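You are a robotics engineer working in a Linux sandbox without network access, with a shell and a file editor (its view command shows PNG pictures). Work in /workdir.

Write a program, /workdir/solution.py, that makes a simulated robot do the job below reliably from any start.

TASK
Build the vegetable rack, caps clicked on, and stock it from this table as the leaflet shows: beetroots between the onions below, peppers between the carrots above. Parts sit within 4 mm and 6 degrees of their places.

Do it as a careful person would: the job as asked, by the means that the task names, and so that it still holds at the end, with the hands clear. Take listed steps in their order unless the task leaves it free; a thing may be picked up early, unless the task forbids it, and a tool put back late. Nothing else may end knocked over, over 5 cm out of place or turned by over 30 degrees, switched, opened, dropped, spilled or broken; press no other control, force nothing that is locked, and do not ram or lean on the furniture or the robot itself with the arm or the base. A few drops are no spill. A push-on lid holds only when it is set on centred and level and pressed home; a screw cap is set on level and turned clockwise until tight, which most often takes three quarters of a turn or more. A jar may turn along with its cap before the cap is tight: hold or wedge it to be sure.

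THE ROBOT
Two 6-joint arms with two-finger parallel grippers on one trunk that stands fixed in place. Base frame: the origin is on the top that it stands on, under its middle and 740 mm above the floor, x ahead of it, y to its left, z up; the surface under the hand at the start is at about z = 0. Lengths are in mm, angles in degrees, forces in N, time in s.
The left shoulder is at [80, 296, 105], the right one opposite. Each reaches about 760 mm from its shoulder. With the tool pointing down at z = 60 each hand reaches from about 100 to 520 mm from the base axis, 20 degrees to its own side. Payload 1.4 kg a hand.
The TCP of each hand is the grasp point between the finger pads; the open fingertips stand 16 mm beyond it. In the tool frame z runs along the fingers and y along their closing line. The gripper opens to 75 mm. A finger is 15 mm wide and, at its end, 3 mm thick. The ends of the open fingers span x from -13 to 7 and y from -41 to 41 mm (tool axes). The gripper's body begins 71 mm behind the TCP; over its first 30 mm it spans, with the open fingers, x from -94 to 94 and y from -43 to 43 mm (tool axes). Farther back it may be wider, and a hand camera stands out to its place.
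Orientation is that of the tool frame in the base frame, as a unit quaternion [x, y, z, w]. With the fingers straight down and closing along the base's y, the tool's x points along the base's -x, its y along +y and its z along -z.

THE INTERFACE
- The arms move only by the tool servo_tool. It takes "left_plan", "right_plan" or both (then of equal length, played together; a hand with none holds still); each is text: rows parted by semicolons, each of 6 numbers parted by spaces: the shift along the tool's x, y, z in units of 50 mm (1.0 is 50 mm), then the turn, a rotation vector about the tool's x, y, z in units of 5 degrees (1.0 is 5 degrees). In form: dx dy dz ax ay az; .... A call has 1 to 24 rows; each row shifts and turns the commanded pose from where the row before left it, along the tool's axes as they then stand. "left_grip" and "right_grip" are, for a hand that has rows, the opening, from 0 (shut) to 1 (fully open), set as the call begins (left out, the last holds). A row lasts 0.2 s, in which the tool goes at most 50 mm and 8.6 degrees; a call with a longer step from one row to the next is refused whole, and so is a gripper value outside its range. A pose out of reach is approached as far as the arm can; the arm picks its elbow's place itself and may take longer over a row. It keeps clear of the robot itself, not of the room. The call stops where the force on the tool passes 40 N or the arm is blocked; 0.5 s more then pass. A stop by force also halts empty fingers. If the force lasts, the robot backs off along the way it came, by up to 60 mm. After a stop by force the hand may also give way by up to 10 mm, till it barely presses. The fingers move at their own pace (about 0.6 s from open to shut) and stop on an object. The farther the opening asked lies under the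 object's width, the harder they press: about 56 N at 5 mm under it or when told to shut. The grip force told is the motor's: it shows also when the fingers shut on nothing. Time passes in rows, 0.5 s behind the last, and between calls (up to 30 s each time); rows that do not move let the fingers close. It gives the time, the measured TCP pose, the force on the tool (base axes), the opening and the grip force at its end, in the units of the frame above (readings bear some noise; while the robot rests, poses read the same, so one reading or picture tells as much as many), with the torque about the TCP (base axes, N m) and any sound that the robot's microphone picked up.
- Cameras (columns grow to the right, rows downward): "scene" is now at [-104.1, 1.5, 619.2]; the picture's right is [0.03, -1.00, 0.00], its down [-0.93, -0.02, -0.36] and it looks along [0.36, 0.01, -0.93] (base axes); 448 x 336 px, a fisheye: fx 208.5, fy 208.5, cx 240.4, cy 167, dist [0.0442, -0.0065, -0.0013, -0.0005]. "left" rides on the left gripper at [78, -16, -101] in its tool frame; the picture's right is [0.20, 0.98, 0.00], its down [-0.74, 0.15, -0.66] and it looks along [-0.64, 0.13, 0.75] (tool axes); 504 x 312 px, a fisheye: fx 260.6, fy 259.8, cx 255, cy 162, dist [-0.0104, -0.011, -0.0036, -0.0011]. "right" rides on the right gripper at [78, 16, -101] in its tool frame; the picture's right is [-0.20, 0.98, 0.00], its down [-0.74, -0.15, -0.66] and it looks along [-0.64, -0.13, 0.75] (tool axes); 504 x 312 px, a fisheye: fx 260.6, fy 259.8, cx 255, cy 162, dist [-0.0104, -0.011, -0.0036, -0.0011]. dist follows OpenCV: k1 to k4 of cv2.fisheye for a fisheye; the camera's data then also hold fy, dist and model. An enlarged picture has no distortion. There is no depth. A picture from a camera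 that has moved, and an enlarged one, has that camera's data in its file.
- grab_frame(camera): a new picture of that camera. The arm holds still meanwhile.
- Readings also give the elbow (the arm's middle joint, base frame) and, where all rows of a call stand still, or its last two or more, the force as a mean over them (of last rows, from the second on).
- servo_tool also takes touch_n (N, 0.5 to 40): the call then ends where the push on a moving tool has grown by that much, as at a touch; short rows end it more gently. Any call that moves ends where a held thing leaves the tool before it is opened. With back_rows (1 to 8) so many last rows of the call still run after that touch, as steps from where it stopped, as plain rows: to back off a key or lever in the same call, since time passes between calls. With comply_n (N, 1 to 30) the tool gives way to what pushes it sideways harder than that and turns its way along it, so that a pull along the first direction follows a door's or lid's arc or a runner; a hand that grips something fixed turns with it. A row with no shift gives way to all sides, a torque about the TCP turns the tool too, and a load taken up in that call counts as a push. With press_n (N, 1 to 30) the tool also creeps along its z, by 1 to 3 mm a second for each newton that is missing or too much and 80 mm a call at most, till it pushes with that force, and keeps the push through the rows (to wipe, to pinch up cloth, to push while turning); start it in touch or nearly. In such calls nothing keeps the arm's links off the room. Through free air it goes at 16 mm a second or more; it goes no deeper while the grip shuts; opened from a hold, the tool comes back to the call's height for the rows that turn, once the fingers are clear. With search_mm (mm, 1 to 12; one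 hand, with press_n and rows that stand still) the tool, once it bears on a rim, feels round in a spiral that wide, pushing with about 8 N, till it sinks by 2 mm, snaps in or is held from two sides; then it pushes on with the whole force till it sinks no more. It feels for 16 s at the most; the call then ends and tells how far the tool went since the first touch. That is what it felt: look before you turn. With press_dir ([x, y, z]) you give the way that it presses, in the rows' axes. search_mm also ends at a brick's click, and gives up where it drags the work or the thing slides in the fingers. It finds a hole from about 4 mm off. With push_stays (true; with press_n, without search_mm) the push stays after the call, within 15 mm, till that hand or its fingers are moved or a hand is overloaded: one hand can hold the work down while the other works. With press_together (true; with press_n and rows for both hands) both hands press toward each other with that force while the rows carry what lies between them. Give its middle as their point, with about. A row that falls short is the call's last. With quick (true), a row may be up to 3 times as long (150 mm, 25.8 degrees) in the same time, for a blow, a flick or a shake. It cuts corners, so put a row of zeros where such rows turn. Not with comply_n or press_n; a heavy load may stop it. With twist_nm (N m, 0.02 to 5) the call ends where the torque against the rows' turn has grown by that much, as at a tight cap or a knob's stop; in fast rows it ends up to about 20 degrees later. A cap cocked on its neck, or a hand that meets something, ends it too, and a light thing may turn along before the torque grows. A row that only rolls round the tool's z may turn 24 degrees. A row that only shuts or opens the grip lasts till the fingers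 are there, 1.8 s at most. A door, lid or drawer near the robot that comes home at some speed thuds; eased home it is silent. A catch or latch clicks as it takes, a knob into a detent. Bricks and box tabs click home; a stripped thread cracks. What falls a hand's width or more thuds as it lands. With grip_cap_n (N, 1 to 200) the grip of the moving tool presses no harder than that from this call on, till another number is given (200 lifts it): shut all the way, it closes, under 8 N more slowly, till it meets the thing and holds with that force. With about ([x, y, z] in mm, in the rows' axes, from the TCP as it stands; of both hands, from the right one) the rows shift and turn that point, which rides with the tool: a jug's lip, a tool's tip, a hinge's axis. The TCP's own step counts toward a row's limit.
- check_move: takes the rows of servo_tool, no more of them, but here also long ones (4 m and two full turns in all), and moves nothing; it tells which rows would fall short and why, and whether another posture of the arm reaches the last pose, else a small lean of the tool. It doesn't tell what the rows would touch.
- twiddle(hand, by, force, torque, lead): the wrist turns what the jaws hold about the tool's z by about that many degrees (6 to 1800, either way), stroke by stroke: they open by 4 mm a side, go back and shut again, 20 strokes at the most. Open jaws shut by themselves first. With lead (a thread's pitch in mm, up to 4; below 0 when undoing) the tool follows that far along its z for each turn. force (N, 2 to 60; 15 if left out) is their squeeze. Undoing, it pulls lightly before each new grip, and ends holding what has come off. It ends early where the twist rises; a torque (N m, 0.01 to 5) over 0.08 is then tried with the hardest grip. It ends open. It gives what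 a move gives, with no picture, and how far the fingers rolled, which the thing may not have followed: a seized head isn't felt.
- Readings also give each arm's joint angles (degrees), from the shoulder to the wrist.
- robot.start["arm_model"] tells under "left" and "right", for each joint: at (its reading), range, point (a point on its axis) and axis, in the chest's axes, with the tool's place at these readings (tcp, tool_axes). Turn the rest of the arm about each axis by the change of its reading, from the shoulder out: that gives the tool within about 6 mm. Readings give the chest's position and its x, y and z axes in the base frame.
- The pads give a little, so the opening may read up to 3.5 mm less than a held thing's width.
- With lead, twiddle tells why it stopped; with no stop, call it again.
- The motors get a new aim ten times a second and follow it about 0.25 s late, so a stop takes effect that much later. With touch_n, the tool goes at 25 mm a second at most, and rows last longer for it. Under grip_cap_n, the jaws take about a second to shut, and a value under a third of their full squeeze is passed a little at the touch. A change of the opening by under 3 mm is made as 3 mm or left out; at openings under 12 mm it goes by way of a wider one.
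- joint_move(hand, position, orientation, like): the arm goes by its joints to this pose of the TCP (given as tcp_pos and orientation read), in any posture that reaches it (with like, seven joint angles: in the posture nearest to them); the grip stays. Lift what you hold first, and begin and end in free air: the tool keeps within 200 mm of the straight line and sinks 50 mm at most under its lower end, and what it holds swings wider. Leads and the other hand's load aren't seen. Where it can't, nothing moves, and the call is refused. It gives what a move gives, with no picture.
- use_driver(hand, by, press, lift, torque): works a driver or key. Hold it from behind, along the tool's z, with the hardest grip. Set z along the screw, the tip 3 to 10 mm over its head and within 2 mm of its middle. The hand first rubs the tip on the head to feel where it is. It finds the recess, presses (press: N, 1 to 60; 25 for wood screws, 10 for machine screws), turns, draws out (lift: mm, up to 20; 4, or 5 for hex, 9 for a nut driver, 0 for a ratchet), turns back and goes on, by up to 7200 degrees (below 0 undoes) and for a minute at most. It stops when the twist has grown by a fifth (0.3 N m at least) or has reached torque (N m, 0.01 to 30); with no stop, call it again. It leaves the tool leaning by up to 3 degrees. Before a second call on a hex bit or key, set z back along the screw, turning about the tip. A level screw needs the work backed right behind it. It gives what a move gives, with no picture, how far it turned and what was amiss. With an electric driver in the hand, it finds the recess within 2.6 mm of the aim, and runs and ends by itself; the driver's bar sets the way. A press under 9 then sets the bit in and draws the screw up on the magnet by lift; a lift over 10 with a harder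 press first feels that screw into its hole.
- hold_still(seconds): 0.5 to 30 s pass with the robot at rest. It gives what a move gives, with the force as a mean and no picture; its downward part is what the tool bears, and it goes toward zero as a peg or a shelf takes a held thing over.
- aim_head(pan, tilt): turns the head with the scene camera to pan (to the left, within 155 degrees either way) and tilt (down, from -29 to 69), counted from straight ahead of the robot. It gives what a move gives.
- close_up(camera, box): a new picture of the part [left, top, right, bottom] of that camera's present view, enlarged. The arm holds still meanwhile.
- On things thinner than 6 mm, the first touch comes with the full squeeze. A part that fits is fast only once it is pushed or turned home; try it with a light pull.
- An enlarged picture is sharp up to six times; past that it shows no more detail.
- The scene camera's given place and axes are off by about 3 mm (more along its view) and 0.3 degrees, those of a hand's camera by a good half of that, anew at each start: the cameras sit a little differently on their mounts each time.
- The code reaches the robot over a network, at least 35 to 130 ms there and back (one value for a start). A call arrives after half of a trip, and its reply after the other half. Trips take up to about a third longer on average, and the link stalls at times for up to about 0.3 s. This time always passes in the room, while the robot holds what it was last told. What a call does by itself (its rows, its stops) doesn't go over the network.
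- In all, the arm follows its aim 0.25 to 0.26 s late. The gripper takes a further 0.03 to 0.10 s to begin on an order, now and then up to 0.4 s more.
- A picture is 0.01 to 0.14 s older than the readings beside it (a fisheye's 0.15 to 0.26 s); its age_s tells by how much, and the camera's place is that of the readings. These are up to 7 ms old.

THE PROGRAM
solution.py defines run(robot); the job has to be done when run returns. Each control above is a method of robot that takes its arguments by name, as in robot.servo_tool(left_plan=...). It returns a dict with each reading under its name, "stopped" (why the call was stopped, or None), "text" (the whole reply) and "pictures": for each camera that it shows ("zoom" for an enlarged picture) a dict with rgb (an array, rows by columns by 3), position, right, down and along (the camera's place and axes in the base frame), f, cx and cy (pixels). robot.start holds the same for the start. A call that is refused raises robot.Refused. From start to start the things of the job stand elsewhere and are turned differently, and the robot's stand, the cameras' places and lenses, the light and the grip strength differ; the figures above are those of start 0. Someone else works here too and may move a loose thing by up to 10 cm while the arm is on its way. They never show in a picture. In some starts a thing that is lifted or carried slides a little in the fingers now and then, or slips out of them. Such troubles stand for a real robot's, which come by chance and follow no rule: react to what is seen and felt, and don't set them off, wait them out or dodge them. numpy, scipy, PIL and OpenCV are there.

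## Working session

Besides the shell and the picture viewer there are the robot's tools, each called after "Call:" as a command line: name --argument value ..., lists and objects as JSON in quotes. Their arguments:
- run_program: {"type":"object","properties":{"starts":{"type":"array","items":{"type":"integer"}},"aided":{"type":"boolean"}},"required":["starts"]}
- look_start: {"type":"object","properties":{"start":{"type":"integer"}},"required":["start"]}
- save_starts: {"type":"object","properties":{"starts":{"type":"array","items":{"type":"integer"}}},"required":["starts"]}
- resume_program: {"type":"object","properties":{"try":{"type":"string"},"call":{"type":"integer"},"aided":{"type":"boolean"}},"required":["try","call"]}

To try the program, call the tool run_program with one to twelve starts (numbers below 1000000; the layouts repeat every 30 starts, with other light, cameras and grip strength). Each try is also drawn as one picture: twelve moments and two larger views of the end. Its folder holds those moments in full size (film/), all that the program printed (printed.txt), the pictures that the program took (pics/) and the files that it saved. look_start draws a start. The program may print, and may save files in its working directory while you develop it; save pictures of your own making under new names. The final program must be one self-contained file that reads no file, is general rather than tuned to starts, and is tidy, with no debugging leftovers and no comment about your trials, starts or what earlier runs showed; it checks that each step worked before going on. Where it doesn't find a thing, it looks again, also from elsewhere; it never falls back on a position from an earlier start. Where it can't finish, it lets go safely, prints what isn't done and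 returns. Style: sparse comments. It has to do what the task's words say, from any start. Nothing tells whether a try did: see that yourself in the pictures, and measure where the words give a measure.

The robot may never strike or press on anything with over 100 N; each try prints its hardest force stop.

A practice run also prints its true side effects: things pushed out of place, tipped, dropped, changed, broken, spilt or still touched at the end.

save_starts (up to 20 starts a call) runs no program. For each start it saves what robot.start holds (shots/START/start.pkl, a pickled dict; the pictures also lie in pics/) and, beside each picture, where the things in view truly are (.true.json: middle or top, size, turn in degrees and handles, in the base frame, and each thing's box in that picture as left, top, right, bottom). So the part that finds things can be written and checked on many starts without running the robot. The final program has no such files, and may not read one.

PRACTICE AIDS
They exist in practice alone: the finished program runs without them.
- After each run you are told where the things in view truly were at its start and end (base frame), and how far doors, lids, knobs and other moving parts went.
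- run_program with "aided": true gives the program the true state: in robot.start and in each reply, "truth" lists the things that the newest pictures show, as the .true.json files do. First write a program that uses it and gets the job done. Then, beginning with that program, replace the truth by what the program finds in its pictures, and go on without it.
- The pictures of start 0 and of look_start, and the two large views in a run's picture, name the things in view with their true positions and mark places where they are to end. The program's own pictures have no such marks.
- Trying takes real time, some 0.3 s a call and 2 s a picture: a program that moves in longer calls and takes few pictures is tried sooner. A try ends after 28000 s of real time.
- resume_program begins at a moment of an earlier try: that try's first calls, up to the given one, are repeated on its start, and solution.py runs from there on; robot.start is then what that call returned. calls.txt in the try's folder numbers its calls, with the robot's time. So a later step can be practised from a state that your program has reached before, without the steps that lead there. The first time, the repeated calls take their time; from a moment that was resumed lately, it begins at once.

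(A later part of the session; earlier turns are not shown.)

```bash
cd /workdir; cat src/p4_plan.py
```

```text
# ---------------------------------------------------------------- planning

WEIGHTS = {"onion": 0.7, "beetroot": 0.6, "pepper": 0.6, "carrot": 0.6, "cap": 0.0, "post": 0.3, "yellow": 1.5}


def solid(pose, half=(0, 0, 0), radius=0.0):
    """A box with rounded edges; it may be as thin as a rod or a ball."""
    return pose, half, radius


def rod(a, b, radius):
    axis = np.subtract(b, a)
    pose = shift(*np.add(a, b) / 2) @ turn("z", np.degrees(np.arctan2(axis[1], axis[0])))
    return solid(pose @ turn("y", np.degrees(np.arctan2(norm(axis[:2]), axis[2]))), (0, 0, norm(axis) / 2), radius)


def basket_solids(lug_foot):
    a, b, _ = basket_wall(31, 1)
    solids = [solid(shift(z=FLOOR / 2), (a - 4, b - 4, FLOOR / 2))]
    for side in range(4):
        along, out = (b, a) if side % 2 else (a, b)
        solids.append(solid(turn("z", 90 * side) @ shift(0, out, 31) @ turn("x", -5.65), (along - 4, 0, 29), 2.2))
    for x, y in LUGS:
        solids.append(solid(shift(x, y, (lug_foot + RIM) / 2), (8, 8, (RIM - lug_foot) / 2 - 4), 4))
        solids.append(solid(shift(np.sign(x) * (a - 3), np.sign(y) * (b - 3), 31), (0, 0, 26), 5))
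    return solids


SOLIDS = {
    "green": basket_solids(0),
    "yellow": basket_solids(RING_FOOT),
    "holder": [solid(shift(z=18), (117, 22, 18)), solid(shift(z=3), (120, 32, 3))],
    "tray": [solid(shift(z=2), (150, 126, 2))] + [solid(turn("z", 90 * side) @ shift(0, out, 8), (along, 3, 4), 4)
                                                 for side, (along, out) in enumerate(((152, 130), (130, 152)) * 2)],
    "post": [rod((0, 0, 7), (0, 0, SHOULDER - 5), 7.5), rod((0, 0, SHOULDER), (0, 0, POST_LENGTH - 4), 4.8)],
    "cap": [solid(shift(z=9), (5, 5, 3), 6)],
    "onion": [solid(shift(), radius=26), rod((0, 0, 0), (0, 0, 27), 6)],
    "beetroot": [solid(shift(), radius=24)],
    "pepper": [rod((0, 0, -10), (0, 0, -2), 26.5), rod((0, 0, 0), (0, 0, 33), 6)],
    "carrot": [rod((-0.5, -2.5, 0), (-2, 0, 60), 14.6), rod((4.5, -0.5, -65), (0, -3, -10), 10.5)],
}
LOADS = {
    "yellow": np.vstack([balls(9, span(100, 25), span(66, 22), [9]), balls(11, LUGS[::2, 0], LUGS[:2, 1], [54]),
                         np.insert(rounded_loop(110, 75, 14, 55)[::2], 3, 9, axis=1)]),
    "post": bead_line((0, 0, 7), (0, 0, POST_LENGTH - 6), 8, 14),
    "cap": balls(12, [0], [0], [10]),
    "onion": balls(26, [0], [0], [0]),
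    "beetroot": balls(24, [0], [0], [0]),
    "pepper": balls(26, [0], [0], (-11, 0)),
    "carrot": CARROT[1:8, [1, 2, 0, 3]] + (0, 0, 0, 1),
}


class Thing:
    """A thing of the job, or a slot for one. If it has a base, it rides on that."""

    def __init__(self, kind, local=None, base=None, score=1.0):
        self.kind, self.local, self.base, self.score = kind, local, base, score
        self.tries = self.mends = 0

    @property
    def pose(self):
        return self.local if self.base is None else self.base.pose @ self.local

    @pose.setter
    def pose(self, pose):
        self.local = pose if self.base is None else inv(self.base.pose) @ pose

    @property
    def place(self):
        return self.pose[:3, 3]

    @property
    def points(self):
        return apply(self.pose, SHAPES[self.kind].points)

    def rest_on(self, base):
        pose, self.base = self.pose, base
        self.pose = pose

    def solids(self):
        return [(self.pose @ pose, half, radius) for pose, half, radius in SOLIDS[self.kind]]


class Space:
    """What an arm has to keep clear of, and from where the head watches."""

    def __init__(self, solids, eye=None):
        self.eye = eye
        poses, halves, radii = zip(*solids)
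        back = inv(np.array(poses)).astype(np.float32)
        self.axes, self.origins = back[:, :3, :3].transpose(2, 1, 0).reshape(3, -1), back[:, :3, 3].T
        self.halves, self.radii = np.array(halves, np.float32).T, np.array(radii, np.float32)

    def gaps(self, centres, radii):
        """Least gap from each set of balls to each solid."""
        result = []
        for part in np.array_split(centres.astype(np.float32), len(centres) // 40 + 1):
            local = (part.reshape(-1, 3) @ self.axes).reshape(part.shape + (len(self.radii),))
            beyond = np.abs(local + self.origins) - self.halves
            gap = np.sqrt((np.maximum(beyond, 0) ** 2).sum(2)) + np.minimum(beyond.max(2), 0)
            result.append((gap - np.float32(radii)[:, None]).min(1) - self.radii)
        return np.vstack(result)

    def sight_gap(self, eyes, points):
        share = np.linspace(0.02, 1, 50)[:, None]
        lines = points[..., None, :] + share * (eyes - points)[..., None, :]
        return self.gaps(lines.reshape(-1, len(share), 3), np.zeros(len(share))).min(1)


def sweep(arm, angles, opening, load=None):
    """Centres and radii of the balls of an arm and its load, and the gap between its own parts."""
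    groups = arm.body(angles, opening)
    if load is not None:
        groups.append((apply(arm.pose_at(angles), load[:, :3]), load[:, 3]))
    near, near_radii = (np.concatenate(part, axis) for part, axis in zip(zip(*groups[:3]), (1, 0)))
    far, far_radii = (np.concatenate(part, axis) for part, axis in zip(zip(groups[7], *groups[10:]), (1, 0)))
    own = norm(far[:, :, None] - near[:, None], axis=-1) - far_radii[:, None] - near_radii
    centres, radii = (np.concatenate(part, axis) for part, axis in zip(zip(*groups), (1, 0)))
    foot = norm(centres[:, len(near_radii):] - arm.foot[:3, 3] - (0, 0, 70), axis=-1) - radii[len(near_radii):] - 75
    return centres, radii, 3 * np.minimum(own.min((1, 2)) - 8, foot.min(1) - 12)


def load_of(kind, grip):
    return np.c_[apply(grip, LOADS[kind][:, :3]), LOADS[kind][:, 3]]


def clearance(arm, space, angles, opening, load=None):
    centres, radii, own = sweep(arm, angles, opening, load)
    return np.minimum(space.gaps(centres, radii).min(1), own)


def strain(arm, space, poses, opening, costs, weight=1.0, ample=14.0):
    """Adds to costs what speaks against each tool pose: joints near their ends and narrow gaps."""
    costs = np.array(costs, float)
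    live = np.flatnonzero(np.isfinite(costs))
    angles = arm.angles_for(poses[live])
    leeway = arm.leeway(angles)
    wrist = chain(arm.side, np.nan_to_num(angles))[2]
    good = (leeway > 2.5) & (norm(wrist[:, :2, 3], axis=1) > 70) & (angles[:, 2] > 25)
    costs[live[~good]] = np.inf
    live, angles = live[good], angles[good]
    if len(live):
        centres, radii, own = sweep(arm, angles, opening)
        gaps = np.c_[space.gaps(centres, radii), own]
        awkward = 2 * ramp(leeway[good], 10, 2) ** 2 + 0.3 * ((angles[:, 4] - 90) / 45) ** 2
        awkward += 2 * ramp(distance(poses[live], arm.foot), 480, 750) ** 2
        awkward += sum(2.5 * np.exp(-(norm(angles - sore, axis=1) / 18) ** 2) for sore in arm.sore)
        narrow = 4 * (np.maximum(1 - gaps / ample, 0) ** 4).sum(1)
        costs[live] += np.where(gaps.min(1) < 0.3, np.inf, weight * (awkward + narrow))
    return costs


def screening(arm, eye, tools, opening, points):
    """For each tool pose, the share of its points that the arm hides from the eye."""
    centres, radii, _ = sweep(arm, arm.angles_for(tools), opening)
    rays = unit(points - eye)
    along = np.minimum((centres - eye) @ np.swapaxes(rays, 1, 2), norm(points - eye, axis=-1)[:, None])
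    gaps = norm((centres - eye)[:, :, None] - along[..., None] * rays[:, None], axis=-1) - radii[:, None]
    return ramp(gaps.min(1), 9, 0).mean(1)


class Router:
    """Finds ways for an arm with its load, as lists of joint angles."""

    def __init__(self, arm, space, opening, rng):
        self.arm, self.space, self.opening, self.rng = arm, space, opening, rng
        self.load = load_of(arm.held.kind, arm.grip) if arm.held else None

    def gaps(self, angles):
        return clearance(self.arm, self.space, angles, self.opening, self.load) - (0 if self.arm.views else 25)

    def way_out(self, angles):
        """From a narrow place to where there is room, in short steps through the widest gap."""
        arm, rng = self.arm, self.rng
        ways, ranks, gaps = angles[None, None], np.zeros(1), self.gaps(angles[None])
        for stride in (12, 16, 20, 25, 30, 30, 35, 35, 35):
            if gaps[0] > 30:
                break
            parents = rng.integers(len(ways), size=400)
            spins = rng.normal(size=(400, 3)) * rng.uniform(size=(400, 1)) ** 2 / 6
            steps = stride * np.c_[unit(rng.normal(size=(400, 3)) + (0, 0, 0.5)), spins]
            trials = arm.angles_for(stepped(arm.pose_at(ways[parents, -1]), steps))
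            good = (arm.leeway(trials) > 3) & (trials[:, 2] > 20)
            if not good.any():
                break
            parents, trials = parents[good], trials[good]
            gaps = np.minimum(self.gaps(trials), 35)
            ranks = 0.5 * ranks[parents] + gaps + 0.15 * distance(arm.pose_at(trials), arm.pose_at(angles))
            best = np.argsort(-ranks)[:30]
            for share in (0.33, 0.67):
                between = self.gaps(trials[best] + share * (ways[parents[best], -1] - trials[best]))
                ranks[best] += 2 * np.minimum(between - gaps[best], 0)
            best = best[np.argsort(-ranks[best])[:8]]
            ways = np.concatenate([ways[parents[best]], trials[best, None]], 1)
            ranks, gaps = ranks[best], gaps[best]
        return list(ways[0])

    def way_between(self, start, goal, margin, count):
        """A way through random postures that keeps a margin, less of it near its ends; or None."""
        arm, rng, ends = self.arm, self.rng, np.array([start, goal])
        end_gaps, end_centres = self.gaps(ends), sweep(arm, ends, self.opening, self.load)[0]

        def clear(angles):
            centres = sweep(arm, angles, self.opening, self.load)[0]
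            away = norm(centres[:, None] - end_centres, axis=-1).max(-1)
            needed = np.minimum(margin, (end_gaps - 1.5 + 0.12 * away).min(1))
            wrist = turn("z", arm.side * angles[:, 0]) @ chain(arm.side, angles)[2]
            return (self.gaps(angles) >= needed) & (wrist[:, 0, 3] > 45)

        def length(a, b):
            return norm((a - b) * (7, 7, 6, 4, 3, 2), axis=-1)

        share = np.clip(rng.uniform(-0.4, 1.4, (count, 1)), 0, 1)
        noise = rng.normal(size=(count, 6)) * (10, 16, 18, 8, 6, 10) * rng.uniform(0.2, 0.7 + count / 600, (count, 1))
        noise[:, 3] -= noise[:, 1] + noise[:, 2] + np.abs(noise[:, 3])
        lifts = arm.angles_for(shift(z=np.array([25, 50, 90, 140])) @ arm.pose_at(ends)[:, None])
        nodes = np.vstack([*lifts, start + share * (goal - start) + noise, PARK])
        nodes[:, 3] = np.minimum(nodes[:, 3], HIGH[3] - 6)
        nodes = nodes[arm.leeway(nodes) > 3]
        nodes = np.vstack([ends, nodes[clear(nodes)]])
        lengths = length(nodes[:, None], nodes)
        weights, checked = lengths + lengths ** 2 / 3000 + 60, set()
        for _ in range(count // 3):
            before = dijkstra(weights, indices=1, return_predecessors=True)[1]
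            path = [0]
            while path[-1] > -1 and path[-1] != 1:
                path.append(before[path[-1]])
            if path[-1] != 1:
                break
            for a, b in zip(path, path[1:]):
                if (a, b) not in checked:
                    between = np.linspace(nodes[a], nodes[b], int(lengths[a, b] / 12) + 3)[1:-1]
                    fine = clear(between)
                    if not fine.all():
                        weights[a, b] = weights[b, a] = 0
                        weights[length(nodes, between[~fine][0]) < 40] *= 1.15
                        break
                    checked.add((a, b))
            else:
                return list(nodes[path[1:-1]])
        return None

    def route(self, goal):
        out, back = [self.arm.angles], [goal]
        for margin, count in ((30, 180), (30, 300), (18, 400), (18, 600), (9, 700)):
            middle = self.way_between(out[-1], back[-1], margin, count)
            if middle is not None:
                return out[1:] + middle + back[::-1]
            out, back = self.way_out(out[0]), self.way_out(goal)
        self.arm.sore.append(goal)
        raise Setback("no free way")


class Handling:
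    """How a kind of thing is held: tool poses in its own frame with their costs, openings and squeeze.

    The loaded hand comes and goes straight up and down, by lift where it takes the thing and by drop at its place.
    """

    def __init__(self, grips, costs, width, wide, loose, squeeze, lift, drop, turns=np.arange(0, 360, 10)):
        self.grips, self.costs, self.turns = grips, costs, turn("z", turns)
        self.width, self.wide, self.loose, self.squeeze = width, wide, loose, squeeze
        self.lift, self.drop = lift, drop


def round_handling(width, height, leans):
    pitch, lean = grid(np.arange(40, 141, 10), leans).T
    grips = shift(z=height) @ facing(0, pitch, lean) @ shift(1, 0, -6)
    costs = ((pitch - 85) / 35) ** 2 + (lean / 22) ** 2
    return Handling(grips, costs, width, width + 17, width + 9, 22, 45, 45)


def post_handling():
    pitch = np.r_[np.arange(15, 86, 5), np.arange(95, 166, 10)]
    height = np.maximum(POST_LENGTH - 48 / np.sin(np.radians(pitch)), 105)
    costs = ((pitch - 70) / 40) ** 2
    return Handling(shift(z=height) @ facing(0, pitch) @ shift(2, 0, -2), costs, 15, 42, 30, 200, 45, 64)


def cap_handling():
    pitch = np.arange(40, 141, 5)
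    tip = 16 * np.sin(np.radians(pitch)) + np.where(pitch < 90, 7, -6) * np.cos(np.radians(pitch))
    back = (tip + 2.5 - 11) / np.sin(np.radians(pitch))
    grips = shift(z=11) @ facing(0, pitch) @ shift(z=-back)
    return Handling(grips, ((pitch - 90) / 28) ** 2, 22, 42, 32, 200, 40, 26)


def on_carrot(along, half=8):
    """A level frame in a carrot, halfway between two of its sections."""
    a, b = (np.array([np.interp(along + end, CARROT[:, 0], CARROT[:, k]) for k in (1, 2)]) for end in (-half, half))
    return shift(*(a + b) / 2, along) @ turn("x", np.degrees(a[1] - b[1]) / (2 * half)) @ turn("y", -90)


def carrot_handling():
    pitch, bearing, along, lean = grid(np.arange(45, 136, 7.5), (0, 180), (-40, -20, 0, 20, 40), (-17, 0, 17)).T
    grips = on_carrot(along) @ shift(z=1) @ turn("x", lean) @ facing(bearing, pitch) @ shift(1, 0, -10)
    return Handling(grips, ((pitch - 85) / 35) ** 2 + ((along - 15) / 50) ** 2, 26, 46, 34, 22, 45, 45, (0,))


def nudge_handling():
    """The straight edges of both fingers against a carrot's side, their tips just off the floor."""
    pitch, side = grid(np.arange(50, 91, 5), (-1, 1)).T
    depth = 16 - (9.5 + 13.5 * np.cos(np.radians(pitch))) / np.sin(np.radians(pitch))
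    grips = on_carrot(12, 35) @ facing(-92.4 * side, pitch) @ shift(-20.4, 0, -depth)
    return Handling(grips, ((pitch - 85) / 35) ** 2, 68, 68, 68, 0, 60, 60, (0,))


def basket_handling():
    pitch, flip, along, side = grid(np.arange(40, 141, 5), (0, 180), (-25, -12, 0, 12, 25), (0, 90, 180, 270)).T
    short = side % 180 > 0
    wall = turn("z", side) @ shift(0, np.where(short, *basket_wall(50, 0.7)[:2]), 50) @ turn("x", -5.65)
    grips = wall @ shift(x=along) @ facing(flip, pitch)
    return Handling(grips, ((pitch - 90) / 35) ** 2 + (along / 18) ** 2 + short, 3, 34, 22, 200, 40, 42, (0,))


HANDLING = {
    "onion": round_handling(51, 0, (-30, -15, 0, 15, 30)),
    "beetroot": round_handling(46, 0, (-30, -15, 0, 15, 30)),
    "pepper": round_handling(52, 2, (0,)),
    "carrot": carrot_handling(),
    "nudge": nudge_handling(),
    "cap": cap_handling(),
    "post": post_handling(),
    "yellow": basket_handling(),
}
# Points of the fitted parts that the head should see as they go home.
WATCHED = {"post": grid([0], [0], (-14, 0, 40, 80)), "cap": grid([0], [0], (-12, 2)), "yellow": np.c_[LUGS, [RIM] * 4]}


def fits_between(kind, opening):
    width = HANDLING[kind].width
    return abs(opening - width) < 0.2 * width + 3


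class Visit:
    """The hand at a thing: the thing's pose, the tool's pose on it, and where the empty hand waits."""

    def __init__(self, pose, tool, hover, cost):
        self.pose, self.tool, self.hover, self.cost = pose, tool, hover, cost


def visits(arm, space, kind, poses, grips, opening, rise, costs, placing=False):
    """For each grip the best visit to a thing that is at one of the poses; costs go by grip and pose."""
    handling = HANDLING[kind]
    costs = np.repeat(np.broadcast_to(costs, (len(grips), len(poses))), len(handling.turns))
    poses = (poses[:, None] @ handling.turns).reshape(-1, 4, 4)
    tools = (poses @ grips[:, None]).reshape(-1, 4, 4)
    costs = np.where(arm.leeway(arm.angles_for(shift(z=rise) @ tools)) > 2.5, costs, np.inf)
    costs = strain(arm, space, tools, opening, costs)
    live = np.flatnonzero(np.isfinite(costs))
    if placing and kind in WATCHED and len(live):
        points = apply(shift(z=rise) @ poses[live % len(poses)], WATCHED[kind])
        costs[live] += 2.5 * screening(arm, space.eye, shift(z=rise) @ tools[live], opening, points)
        if kind == "cap":
            costs[live] += 5 * ramp(arm.leeway(arm.pressing(arm.angles_for(tools[live]), 22)), 2, -8)
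    table = costs.reshape(len(grips), -1)
    table[table > np.sort(table)[:, :6].max(1, keepdims=True)] = np.inf
    for share in (0, 0.5, 1):
        costs = strain(arm, space, shift(z=share * rise) @ tools, handling.width, costs, weight=0.25)
    ways = [tools @ shift(z=-65), shift(z=65) @ tools, shift(z=40) @ tools @ shift(z=-35)]
    options = np.array([costs + extra for extra in (0, 0.3, 0.15)])
    for k, way in enumerate(ways):
        for share in (0.3, 0.6, 1):
            options[k] = strain(arm, space, tools + share * (way - tools), opening, options[k], weight=0.2)
    best = options.min(0).reshape(len(grips), -1).argmin(1)
    result = []
    for k, index in enumerate(best):
        n = k * len(poses) + index
        way = options[:, n].argmin()
        result.append(Visit(poses[index], tools[n], ways[way][n], options[way, n]))
    return result


def picks(arm, space, thing):
    handling = HANDLING[thing.kind]
    return visits(arm, space, thing.kind, thing.pose[None], handling.grips, handling.wide, handling.lift,
                  handling.costs[:, None])


def places(arm, space, kind, goals, grips, costs):
    handling = HANDLING[kind]
    return visits(arm, space, kind, goals, grips, handling.loose, handling.drop, costs, placing=True)
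```

```bash
cd /workdir; cat src/p5_table.py
```

```text
# ------------------------------------------------------------------- table

HEAD = {"pan": -6, "tilt": 56}
TABLE_AREA = ((0, 700), (-900, 660))
SEAT, CAP_GAP = 12.0, 1.5
FLAT = np.diag([4, 4, 0.15, 0.03, 0.03, 2.0]) ** 2
BALLS = ("onion", "beetroot")
VEGETABLES = (*BALLS, "carrot", "pepper")

# The leaflet, step by step: what goes where in which basket.
LEAFLET = [
    ("onion", "green", [shift(x, y, FLOOR + 25) for x, y in grid((-73, 73), (-34, 34))]),
    ("beetroot", "green", [shift(0, y, FLOOR + 23) for y in (-34, 34)]),
    ("post", "green", [shift(x, y, SEAT) for x, y in LUGS]),
    ("yellow", "green", [shift(z=SEAT + SHOULDER - RING_FOOT)]),
    ("cap", "yellow", [shift(x, y, RIM + CAP_GAP) for x, y in LUGS]),
    ("carrot", "yellow", [shift(0, y, FLOOR + 14) @ turn("y", 90) for y in (-50, 50)]),
    ("pepper", "yellow", [shift(x, 0, FLOOR + 38) for x in (-44, 44)]),
]
COUNTS = {kind: len(poses) for kind, _, poses in LEAFLET}
SEATED = {"post": (0.7, 0.7, 3, 0.5, 0.5, 0.01), "yellow": (2, 2, 2, 0.7, 0.7, 1), "cap": (1.5, 1.5, 3, 2, 2, 0.01)}


def freedom(thing):
    """The covariance of how a resting thing may lie off its known pose."""
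    if thing.base is not None and thing.kind in SEATED:
        return np.diag(SEATED[thing.kind]) ** 2
    if thing.kind in ("green", "yellow", "holder"):
        return FLAT
    if thing.kind == "post" and tilt(thing.pose) < 45:
        return np.diag([3, 3, 2.5, 0.3, 0.3, 0.01]) ** 2
    return np.diag([5, 5, 0.4, 0.3, 0.3, 4 if abs(thing.pose[2, 2]) < 0.7 else 0.01]) ** 2


def misfit(thing, slot):
    """How far a thing is from a slot, as a share of what is allowed."""
    local = inv(slot.pose) @ thing.pose
    lean = abs(np.degrees(np.arcsin(local[1, 2]))) if thing.kind == "carrot" else tilt(local)
    off = norm(local[:3, 3] * (1, 1, 0.5 if thing.kind in SEATED else 1))
    return max(off / 4, 0 if thing.kind in BALLS else lean / 6)


def gap_between(thing, other):
    load = LOADS[thing.kind]
    return Space(other.solids()).gaps(apply(thing.pose, load[:, :3])[None], load[:, 3]).min()


class Table:
    """What is known to be on the table, and the head's camera that watches it."""

    def __init__(self, robot, arms):
        self.robot, self.arms = robot, arms
        self.correction, self.doubt = None, np.diag([0.25, 0.25, 0.25, 0.02, 0.02, 0.02]) ** 2
        self.green, self.yellow, self.holder = Thing("green"), Thing("yellow"), Thing("holder")
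        self.tray = self.overview = None
        self.parts, self.room, self.phantoms = [self.yellow], [], []
        baskets = {"green": self.green, "yellow": self.yellow}
        self.slots = [Thing(kind, pose, baskets[basket]) for kind, basket, poses in LEAFLET for pose in poses]

    @property
    def things(self):
        held = [arm.held for arm in self.arms]
        return [thing for thing in (self.green, self.holder, *self.parts) if thing not in held]

    @property
    def stacked(self):
        return self.yellow.base is not None

    def loose(self, kind):
        return [thing for thing in self.things if thing.kind == kind and thing.base is None]

    def missing(self, kind):
        return COUNTS[kind] - sum(thing.kind == kind for thing in self.parts)

    def open_slots(self, kind=None):
        filled = [thing.base for thing in self.parts]
        return [slot for slot in self.slots if slot not in filled and kind in (None, slot.kind)]

    def forget(self, thing):
        thing.rest_on(None)
        if thing in self.parts[1:]:
            self.parts.remove(thing)

    def space(self, arm, *ignored):
        solids = [part for thing in self.things if thing not in ignored for part in thing.solids()]
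        other = self.arms[arm is self.arms[0]]
        for centres, radii in other.body(PARK, 0)[:8]:
            solids.append(rod(centres[0], centres[-1], radii.max() + 25))
        return Space(self.room + solids + [solid(other.foot, (35, 100, 20), 5), rod(
            other.foot[:3, 3], other.foot[:3, 3] + (0, 0, 160), 60)], self.overview.eye)

    def support(self, place):
        """The basket or tray that lies under a place, if any."""
        for thing, half in ((self.yellow, (110, 75)), (self.green, (110, 75)), (self.tray, (150, 125))):
            if thing and thing.place[2] < place[2] and (abs(apply(inv(thing.pose), [place])[0, :2]) < half).all():
                return thing
        return None

    def floor_at(self, place):
        support = self.support(place)
        return support.place[2] + FLOOR if support else 0.0

    def lay(self, thing):
        """Takes a thing that was let go to lie at rest."""
        rest, (x, y, _) = RESTS[thing.kind][0][0], thing.pose[:3, 2]
        spin = turn("z", np.degrees(np.arctan2(y, x)) * (tilt(rest) > 45))
        thing.pose = shift(*thing.place[:2], self.floor_at(thing.place + (0, 0, 10))) @ spin @ rest

    def astray(self):
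        """The vegetables that are too far off their places and worth another try."""
        return [thing for thing in self.things if thing.kind in VEGETABLES and thing.base
                and misfit(thing, thing.base) > (0.75, 0.85, 1.0, 1.2, np.inf)[thing.base.mends]]

    def free_spots(self, thing):
        """Slots on the bare table or tray where a thing could wait."""
        if thing.kind not in RESTS:
            return []
        space = Space(self.room[1:-1] + [part for other in self.things if other is not thing for part in other.solids()])
        spots, load = [], LOADS[thing.kind]
        headings = (0, 90, 180, 270) if tilt(RESTS[thing.kind][0][0]) > 45 else (0,)
        for x, y, angle in grid(np.arange(160, 540, 60), np.arange(-750, self.holder.place[1], 60), headings):
            floor = self.floor_at((x, y, 10))
            spot = Thing(thing.kind, shift(x, y, floor) @ turn("z", angle) @ RESTS[thing.kind][0][0])
            free = space.gaps(apply(spot.pose, load[:, :3])[None], load[:, 3]).min() > 30
            if free and self.support((x, y, 10)) in (None, self.tray):
                spots.append(spot)
        return spots

    @contextlib.contextmanager
    def imagined(self, kind):
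        """For a while, the table as it will be when the turn of a kind of things comes."""
        before = [(thing, thing.base, thing.local) for thing in self.parts]
        for slot in self.open_slots():
            if slot.kind == kind:
                break
            for thing in self.loose(slot.kind)[:1]:
                thing.base, thing.local = slot, np.eye(4)
        yield
        for thing, base, local in before:
            thing.base, thing.local = base, local

    # Pictures

    def look(self, points=None, margin=8):
        """A picture from the head, enlarged round points if there are any."""
        if points is None:
            picture = self.robot.grab_frame(camera="scene")["pictures"]["scene"]
        else:
            picture = self.robot.close_up(camera="scene", box=self.overview.box(points, margin))["pictures"]["zoom"]
        pose = camera_pose(picture)
        shot = Shot(picture, pose if self.correction is None else self.correction @ pose, self.doubt)
        shot = shot.without([hull for arm in self.arms for hull in arm.hulls(3)])
        if points is None:
            self.overview = shot
        return shot

    def view_of(self, shot, thing):
        """The picture without what stands in front of a thing."""
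        points = thing.points
        far, low = np.percentile(norm((points - shot.eye)[:, :2], axis=1), 90), points[:, 2].min()
        parts = [apply(arm.pose @ arm.grip, SHAPES[arm.held.kind].points) for arm in self.arms
                 if arm.held not in (None, thing)]
        for other in self.things:
            if other is thing:
                continue
            hulls = [other.points]
            if other.kind in LUG_HULLS:
                hulls = apply(other.pose, LUG_HULLS[other.kind])
                eye, middle = apply(inv(other.pose), [shot.eye, points.mean(0)])
                parts += [apply(other.pose, hull) for normal, offset, hull in SCREENS
                          if low < other.place[2] + RIM - 5
                          and ((eye @ normal > offset) != (middle @ normal > offset) or middle[2] < 0)]
            alike = SHAPES[other.kind].colour == SHAPES[thing.kind].colour
            parts += [hull for hull in hulls
                      if alike or hull[:, 2].max() > low + 4 and norm((hull.mean(0) - shot.eye)[:2]) < far]
        return shot.tinted(self.green.points).without(parts)

    def track(self, shot, thing, cover=None):
        """Moves a thing to where the picture shows it: True if it does, None if the place is hidden."""
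        shot, shape = self.view_of(shot, thing), SHAPES[thing.kind]
        pose, _, matched = shot.locate(shape, thing.pose, freedom(thing) if cover is None else cover)
        if matched > 0.45:
            thing.pose = pose
            return True
        return False if shot.seen_share(shape, thing.pose) > 0.4 else None

    def watch(self, thing):
        return self.track(self.look(thing.points), thing)

    # The survey

    def find_part(self, kind, size, cover, floors=(0,)):
        """Pose and covariance of a basket or the holder, wherever it stands."""
        shape, frames, overview = SHAPES[kind], [], self.overview
        if kind == "holder":
            overview = overview.without([apply(self.yellow.pose, 1.04 * SHAPES["yellow"].points)])
        for floor in floors:
            plan = overview.plan(shape.colour, floor + 0.55 * shape.points[:, 2].max(), TABLE_AREA, 4)
            frames += [(*frame_of(patch), floor) for patch in patches(*plan, 3)]
        frames.sort(key=lambda frame: abs(frame[1] - size[0]) + 2 * abs(frame[2] - size[1]))
        x, y, angle = grid(span(72, 3), span(27, 3), span(12, 2)).T
        steps, best = shift(x, y) @ turn("z", angle), (None, None, 0)
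        for frame, _, _, floor in frames[:3]:
            start = levelled(frame, floor)
            start, _ = overview.search(shape, start, start @ steps, (4, 9))
            shot = self.look(apply(start, shape.points), 14)
            start, _ = shot.search(shape, start, start @ steps, (3, 7))
            best = max(best, shot.fit(shape, start, cover), key=lambda fit: fit[2])
            if best[2] > 0.7:
                break
        if best[2] < 0.45:
            raise Setback(f"the {kind} part is not to be seen")
        return best[:2]

    def level_camera(self):
        """Corrects the head camera's pose so that the baskets lie flat on the table."""
        loose = np.diag([8, 8, 8, 1, 1, 3.0]) ** 2
        found = [self.find_part(kind, (290, 190), loose) for kind in ("green", "yellow")]
        camera = self.overview.pose
        info, pull = np.diag(np.repeat([4.0, 0.3], 3) ** -2), np.zeros(6)
        for pose, cover in found:
            rates = slopes(lambda step: stepped(camera, step) @ inv(camera) @ pose, np.zeros(6))[2:5]
            weight = inv(cover[2:5, 2:5] + np.diag([0.2, 0.08, 0.08]) ** 2)
            info += rates.T @ weight @ rates
            pull += rates.T @ weight @ step_between(pose, levelled(pose, 0))[2:5]
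        self.correction = stepped(camera, np.linalg.solve(info, pull)) @ inv(camera)
        self.overview.pose = self.correction @ camera
        self.green.pose, self.yellow.pose = (levelled(self.correction @ pose, 0) for pose, _ in found)
        self.holder.pose = self.find_part("holder", (250, 75), FLAT)[0]

    def find_baskets(self):
        def move(basket, pose):
            flip = abs(step_between(basket.pose, pose)[5]) > 90
            basket.pose = pose @ turn("z", 180 * flip)

        if self.watch(self.green) is False:
            move(self.green, self.find_part("green", (290, 190), FLAT)[0])
        if self.yellow in self.things and not self.watch(self.yellow):
            slot = next(slot for slot in self.slots if slot.kind == "yellow")
            pose = self.find_part("yellow", (290, 190), FLAT, (0, slot.place[2]))[0]
            self.yellow.rest_on(slot if distance(pose, slot.pose) < 6 else None)
            if self.stacked:
                self.yellow.local = np.eye(4)
            move(self.yellow, pose)

    def find_tray(self):
        share, points = self.overview.plan("wicker", 10, TABLE_AREA, 4)
        offsets = np.stack(np.broadcast_arrays(span(240, 4)[:, None], span(240, 4), 0), -1)
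        best = 0.5
        for angle in np.arange(0, 180, 1.5):
            beyond = (np.abs(apply(turn("z", -angle), offsets)[..., :2]) - (162, 138)).max(-1)
            inner, outer = (beyond < 0) & (beyond > -60), (beyond > 0) & (beyond < 20)
            scores = cv2.filter2D(share, -1, inner / inner.sum() - outer / outer.sum(), borderType=cv2.BORDER_CONSTANT)
            if scores.max() > best:
                best, place = scores.max(), points.reshape(-1, 3)[scores.argmax()]
                self.tray = Thing("tray", shift(*place[:2]) @ turn("z", angle))

    def find_room(self):
        """The walls, the leaflet that leans at the back, and what stands beyond the holder."""
        warmth, points = self.overview.plan("warmth", 0, ((400, 900), (-750, 500)), 5)
        x, y = points[..., 0], points[..., 1]
        limit = 0.4 * np.percentile(warmth[(abs(x - 640) < 40) & (y > -100)], 30) + 0.6 * np.median(warmth[x > 800])
        ends = np.where((cv2.medianBlur(warmth.astype(np.float32), 3) < limit) & (x < 780), x, 0).max(0)
        wall = np.percentile(ends[y[0] > -100], 75)
        covered = np.convolve(ends < wall - 90, np.ones(30) / 30, "valid") > 0.95
        edge = np.flatnonzero(covered)[-1] + 29 if covered.any() else 29
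        foot = np.percentile(ends[max(edge - 60, 0):edge - 2], 70)
        side = min(thing.place[1] for thing in self.things) - 80
        self.room = [
            solid(shift(z=-50), (2000, 2000, 50)), rod((0, 0, 0), (-170, 0, 600), 55),
            solid(shift(wall + 100), (105, 2000, 2000)), solid(shift(y=side - 100), (2000, 100, 2000)),
            solid(shift(foot, y[0, edge] - 215) @ turn("y", 30) @ shift(20, 0, 150), (20, 225, 150)),
            solid(shift(400, self.holder.place[1] + 245, 40), (280, 200, 40))]
        if self.tray is not None:
            self.room += self.tray.solids()[::-1]

    @property
    def area(self):
        return (0, 600), (TABLE_AREA[1][0], self.holder.place[1] + 120)

    def spot(self, shot, area):
        """The loose things that a picture shows, wherever they rest."""
        caps = [thing.points for thing in self.things if thing.kind == "cap" and thing.base]
        shot, found = shot.tinted(self.green.points).without(caps), []
        levels = [(shot.without([self.yellow.points] * self.stacked), 2, area)]
        if self.stacked:
            levels.append((shot, self.yellow.place[2] + FLOOR, np.add.outer(self.yellow.place[:2], (-140, 140))))
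        for (view, floor, region), kind in itertools.product(levels, RESTS):
            if kind == "cap":
                view = view.without([thing.points for thing in found + self.things if thing.kind in BALLS])
            for pose, score in detect(view, kind, floor, region):
                if kind in BALLS and purple_kind(view, pose) != kind:
                    continue
                ray, below = pose[:3, 3] - shot.eye, self.floor_at(pose[:3, 3] + (0, 0, 5))
                if abs(below - floor) < 10 and ray[2] < -0.45 * norm(ray):
                    found.append(Thing(kind, shift(*ray * (below - floor) / ray[2]) @ pose, score=score))
        return found

    def notice(self, shot, centre):
        """Corrects the loose things near centre where a picture from a hand clearly shows them elsewhere."""
        for seen in self.spot(shot, np.add.outer(centre[:2], (-140, 140))):
            for thing in self.loose(seen.kind):
                if 7 < distance(thing.pose, seen.pose) < 35 and seen.score > thing.score - 0.1:
                    thing.pose, thing.score = seen.pose, seen.score

    def admit(self, found):
        """Takes in the likeliest of the things found, as many as the job has."""
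        def merit(thing):
            return thing.score - 0.15 * sum(distance(thing.pose, pose) < 15 for pose in self.phantoms)

        for thing in sorted(found, key=merit, reverse=True):
            apart = all(gap_between(thing, other) > -8 for other in self.parts[1:])
            if apart and merit(thing) > 0.5 and self.missing(thing.kind):
                self.parts.append(thing)
                for slot in sorted(self.open_slots(thing.kind), key=lambda slot: misfit(thing, slot))[:1]:
                    if misfit(thing, slot) < (11 if thing.kind in VEGETABLES and slot.tries else 1):
                        thing.rest_on(slot)

    def find_loose(self):
        overview = self.overview.tinted(self.green.points)
        marks = [patch for colour in ("purple", "pepper", "orange", "red")
                 for patch in patches(*overview.plan(colour, 15, self.area, 2.5))]
        found = []
        while marks:
            pixels = overview.pixels(np.array([mark.mean(0) for mark in marks]))
            near = (np.abs(pixels[:, None] - pixels) < 36).all(-1)
            group = near[near.sum(1).argmax()]
            found += self.spot(self.look(np.vstack(list(itertools.compress(marks, group))), 14), self.area)
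            marks = list(itertools.compress(marks, ~group))
        return found

    def find_posts(self):
        """The posts that stand in the holder or in the sockets."""
        found = []
        for poses in ([self.holder.pose @ shift(x, 0, HOLDER_FLOOR) for x in HOLDER_PLACES],
                      [slot.pose for slot in self.open_slots("post") if slot.tries]):
            posts = [Thing("post", pose) for pose in poses]
            if posts:
                shot = self.look(np.vstack([post.points for post in posts]))
                for post in posts:
                    steps = grid(span(3, 1), span(3, 1), *[[0]] * 4)
                    post.score = shot.search(SHAPES["post"], post.pose, stepped(post.pose, steps))[1] + 0.15
                found += posts
        return found

    def hidden(self, thing):
        """Whether the head is unable to see the place of a thing."""
        return bool(self.view_of(self.overview, thing).seen_share(SHAPES[thing.kind], thing.pose) < 0.6)

    def survey(self):
        """Finds everything anew that the head can see; the arms have to be out of the way."""
        self.look()
        if self.correction is None:
            self.level_camera()
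        self.find_baskets()
        if self.open_slots("post") and self.watch(self.holder) is False:
            self.holder.pose = self.find_part("holder", (250, 75), FLAT)[0]
        unseen = []
        for thing in self.things[2:]:
            if thing is self.yellow:
                continue
            if thing.base is None:
                thing.score = min(thing.score, 0.72)
                unseen += [thing] * self.hidden(thing)
                self.forget(thing)
            elif thing.kind != "cap" and (thing.base.base is self.yellow or not self.stacked):
                if self.watch(thing) is False or misfit(thing, thing.base) > (1.5 if thing.kind == "post" else 11):
                    self.forget(thing)
                elif thing.kind == "post":
                    thing.local = np.eye(4)
        if not self.room:
            self.find_tray()
        self.admit(self.find_loose() + (self.find_posts() if self.missing("post") else []) + unseen)
        if not self.room:
            self.find_room()
```

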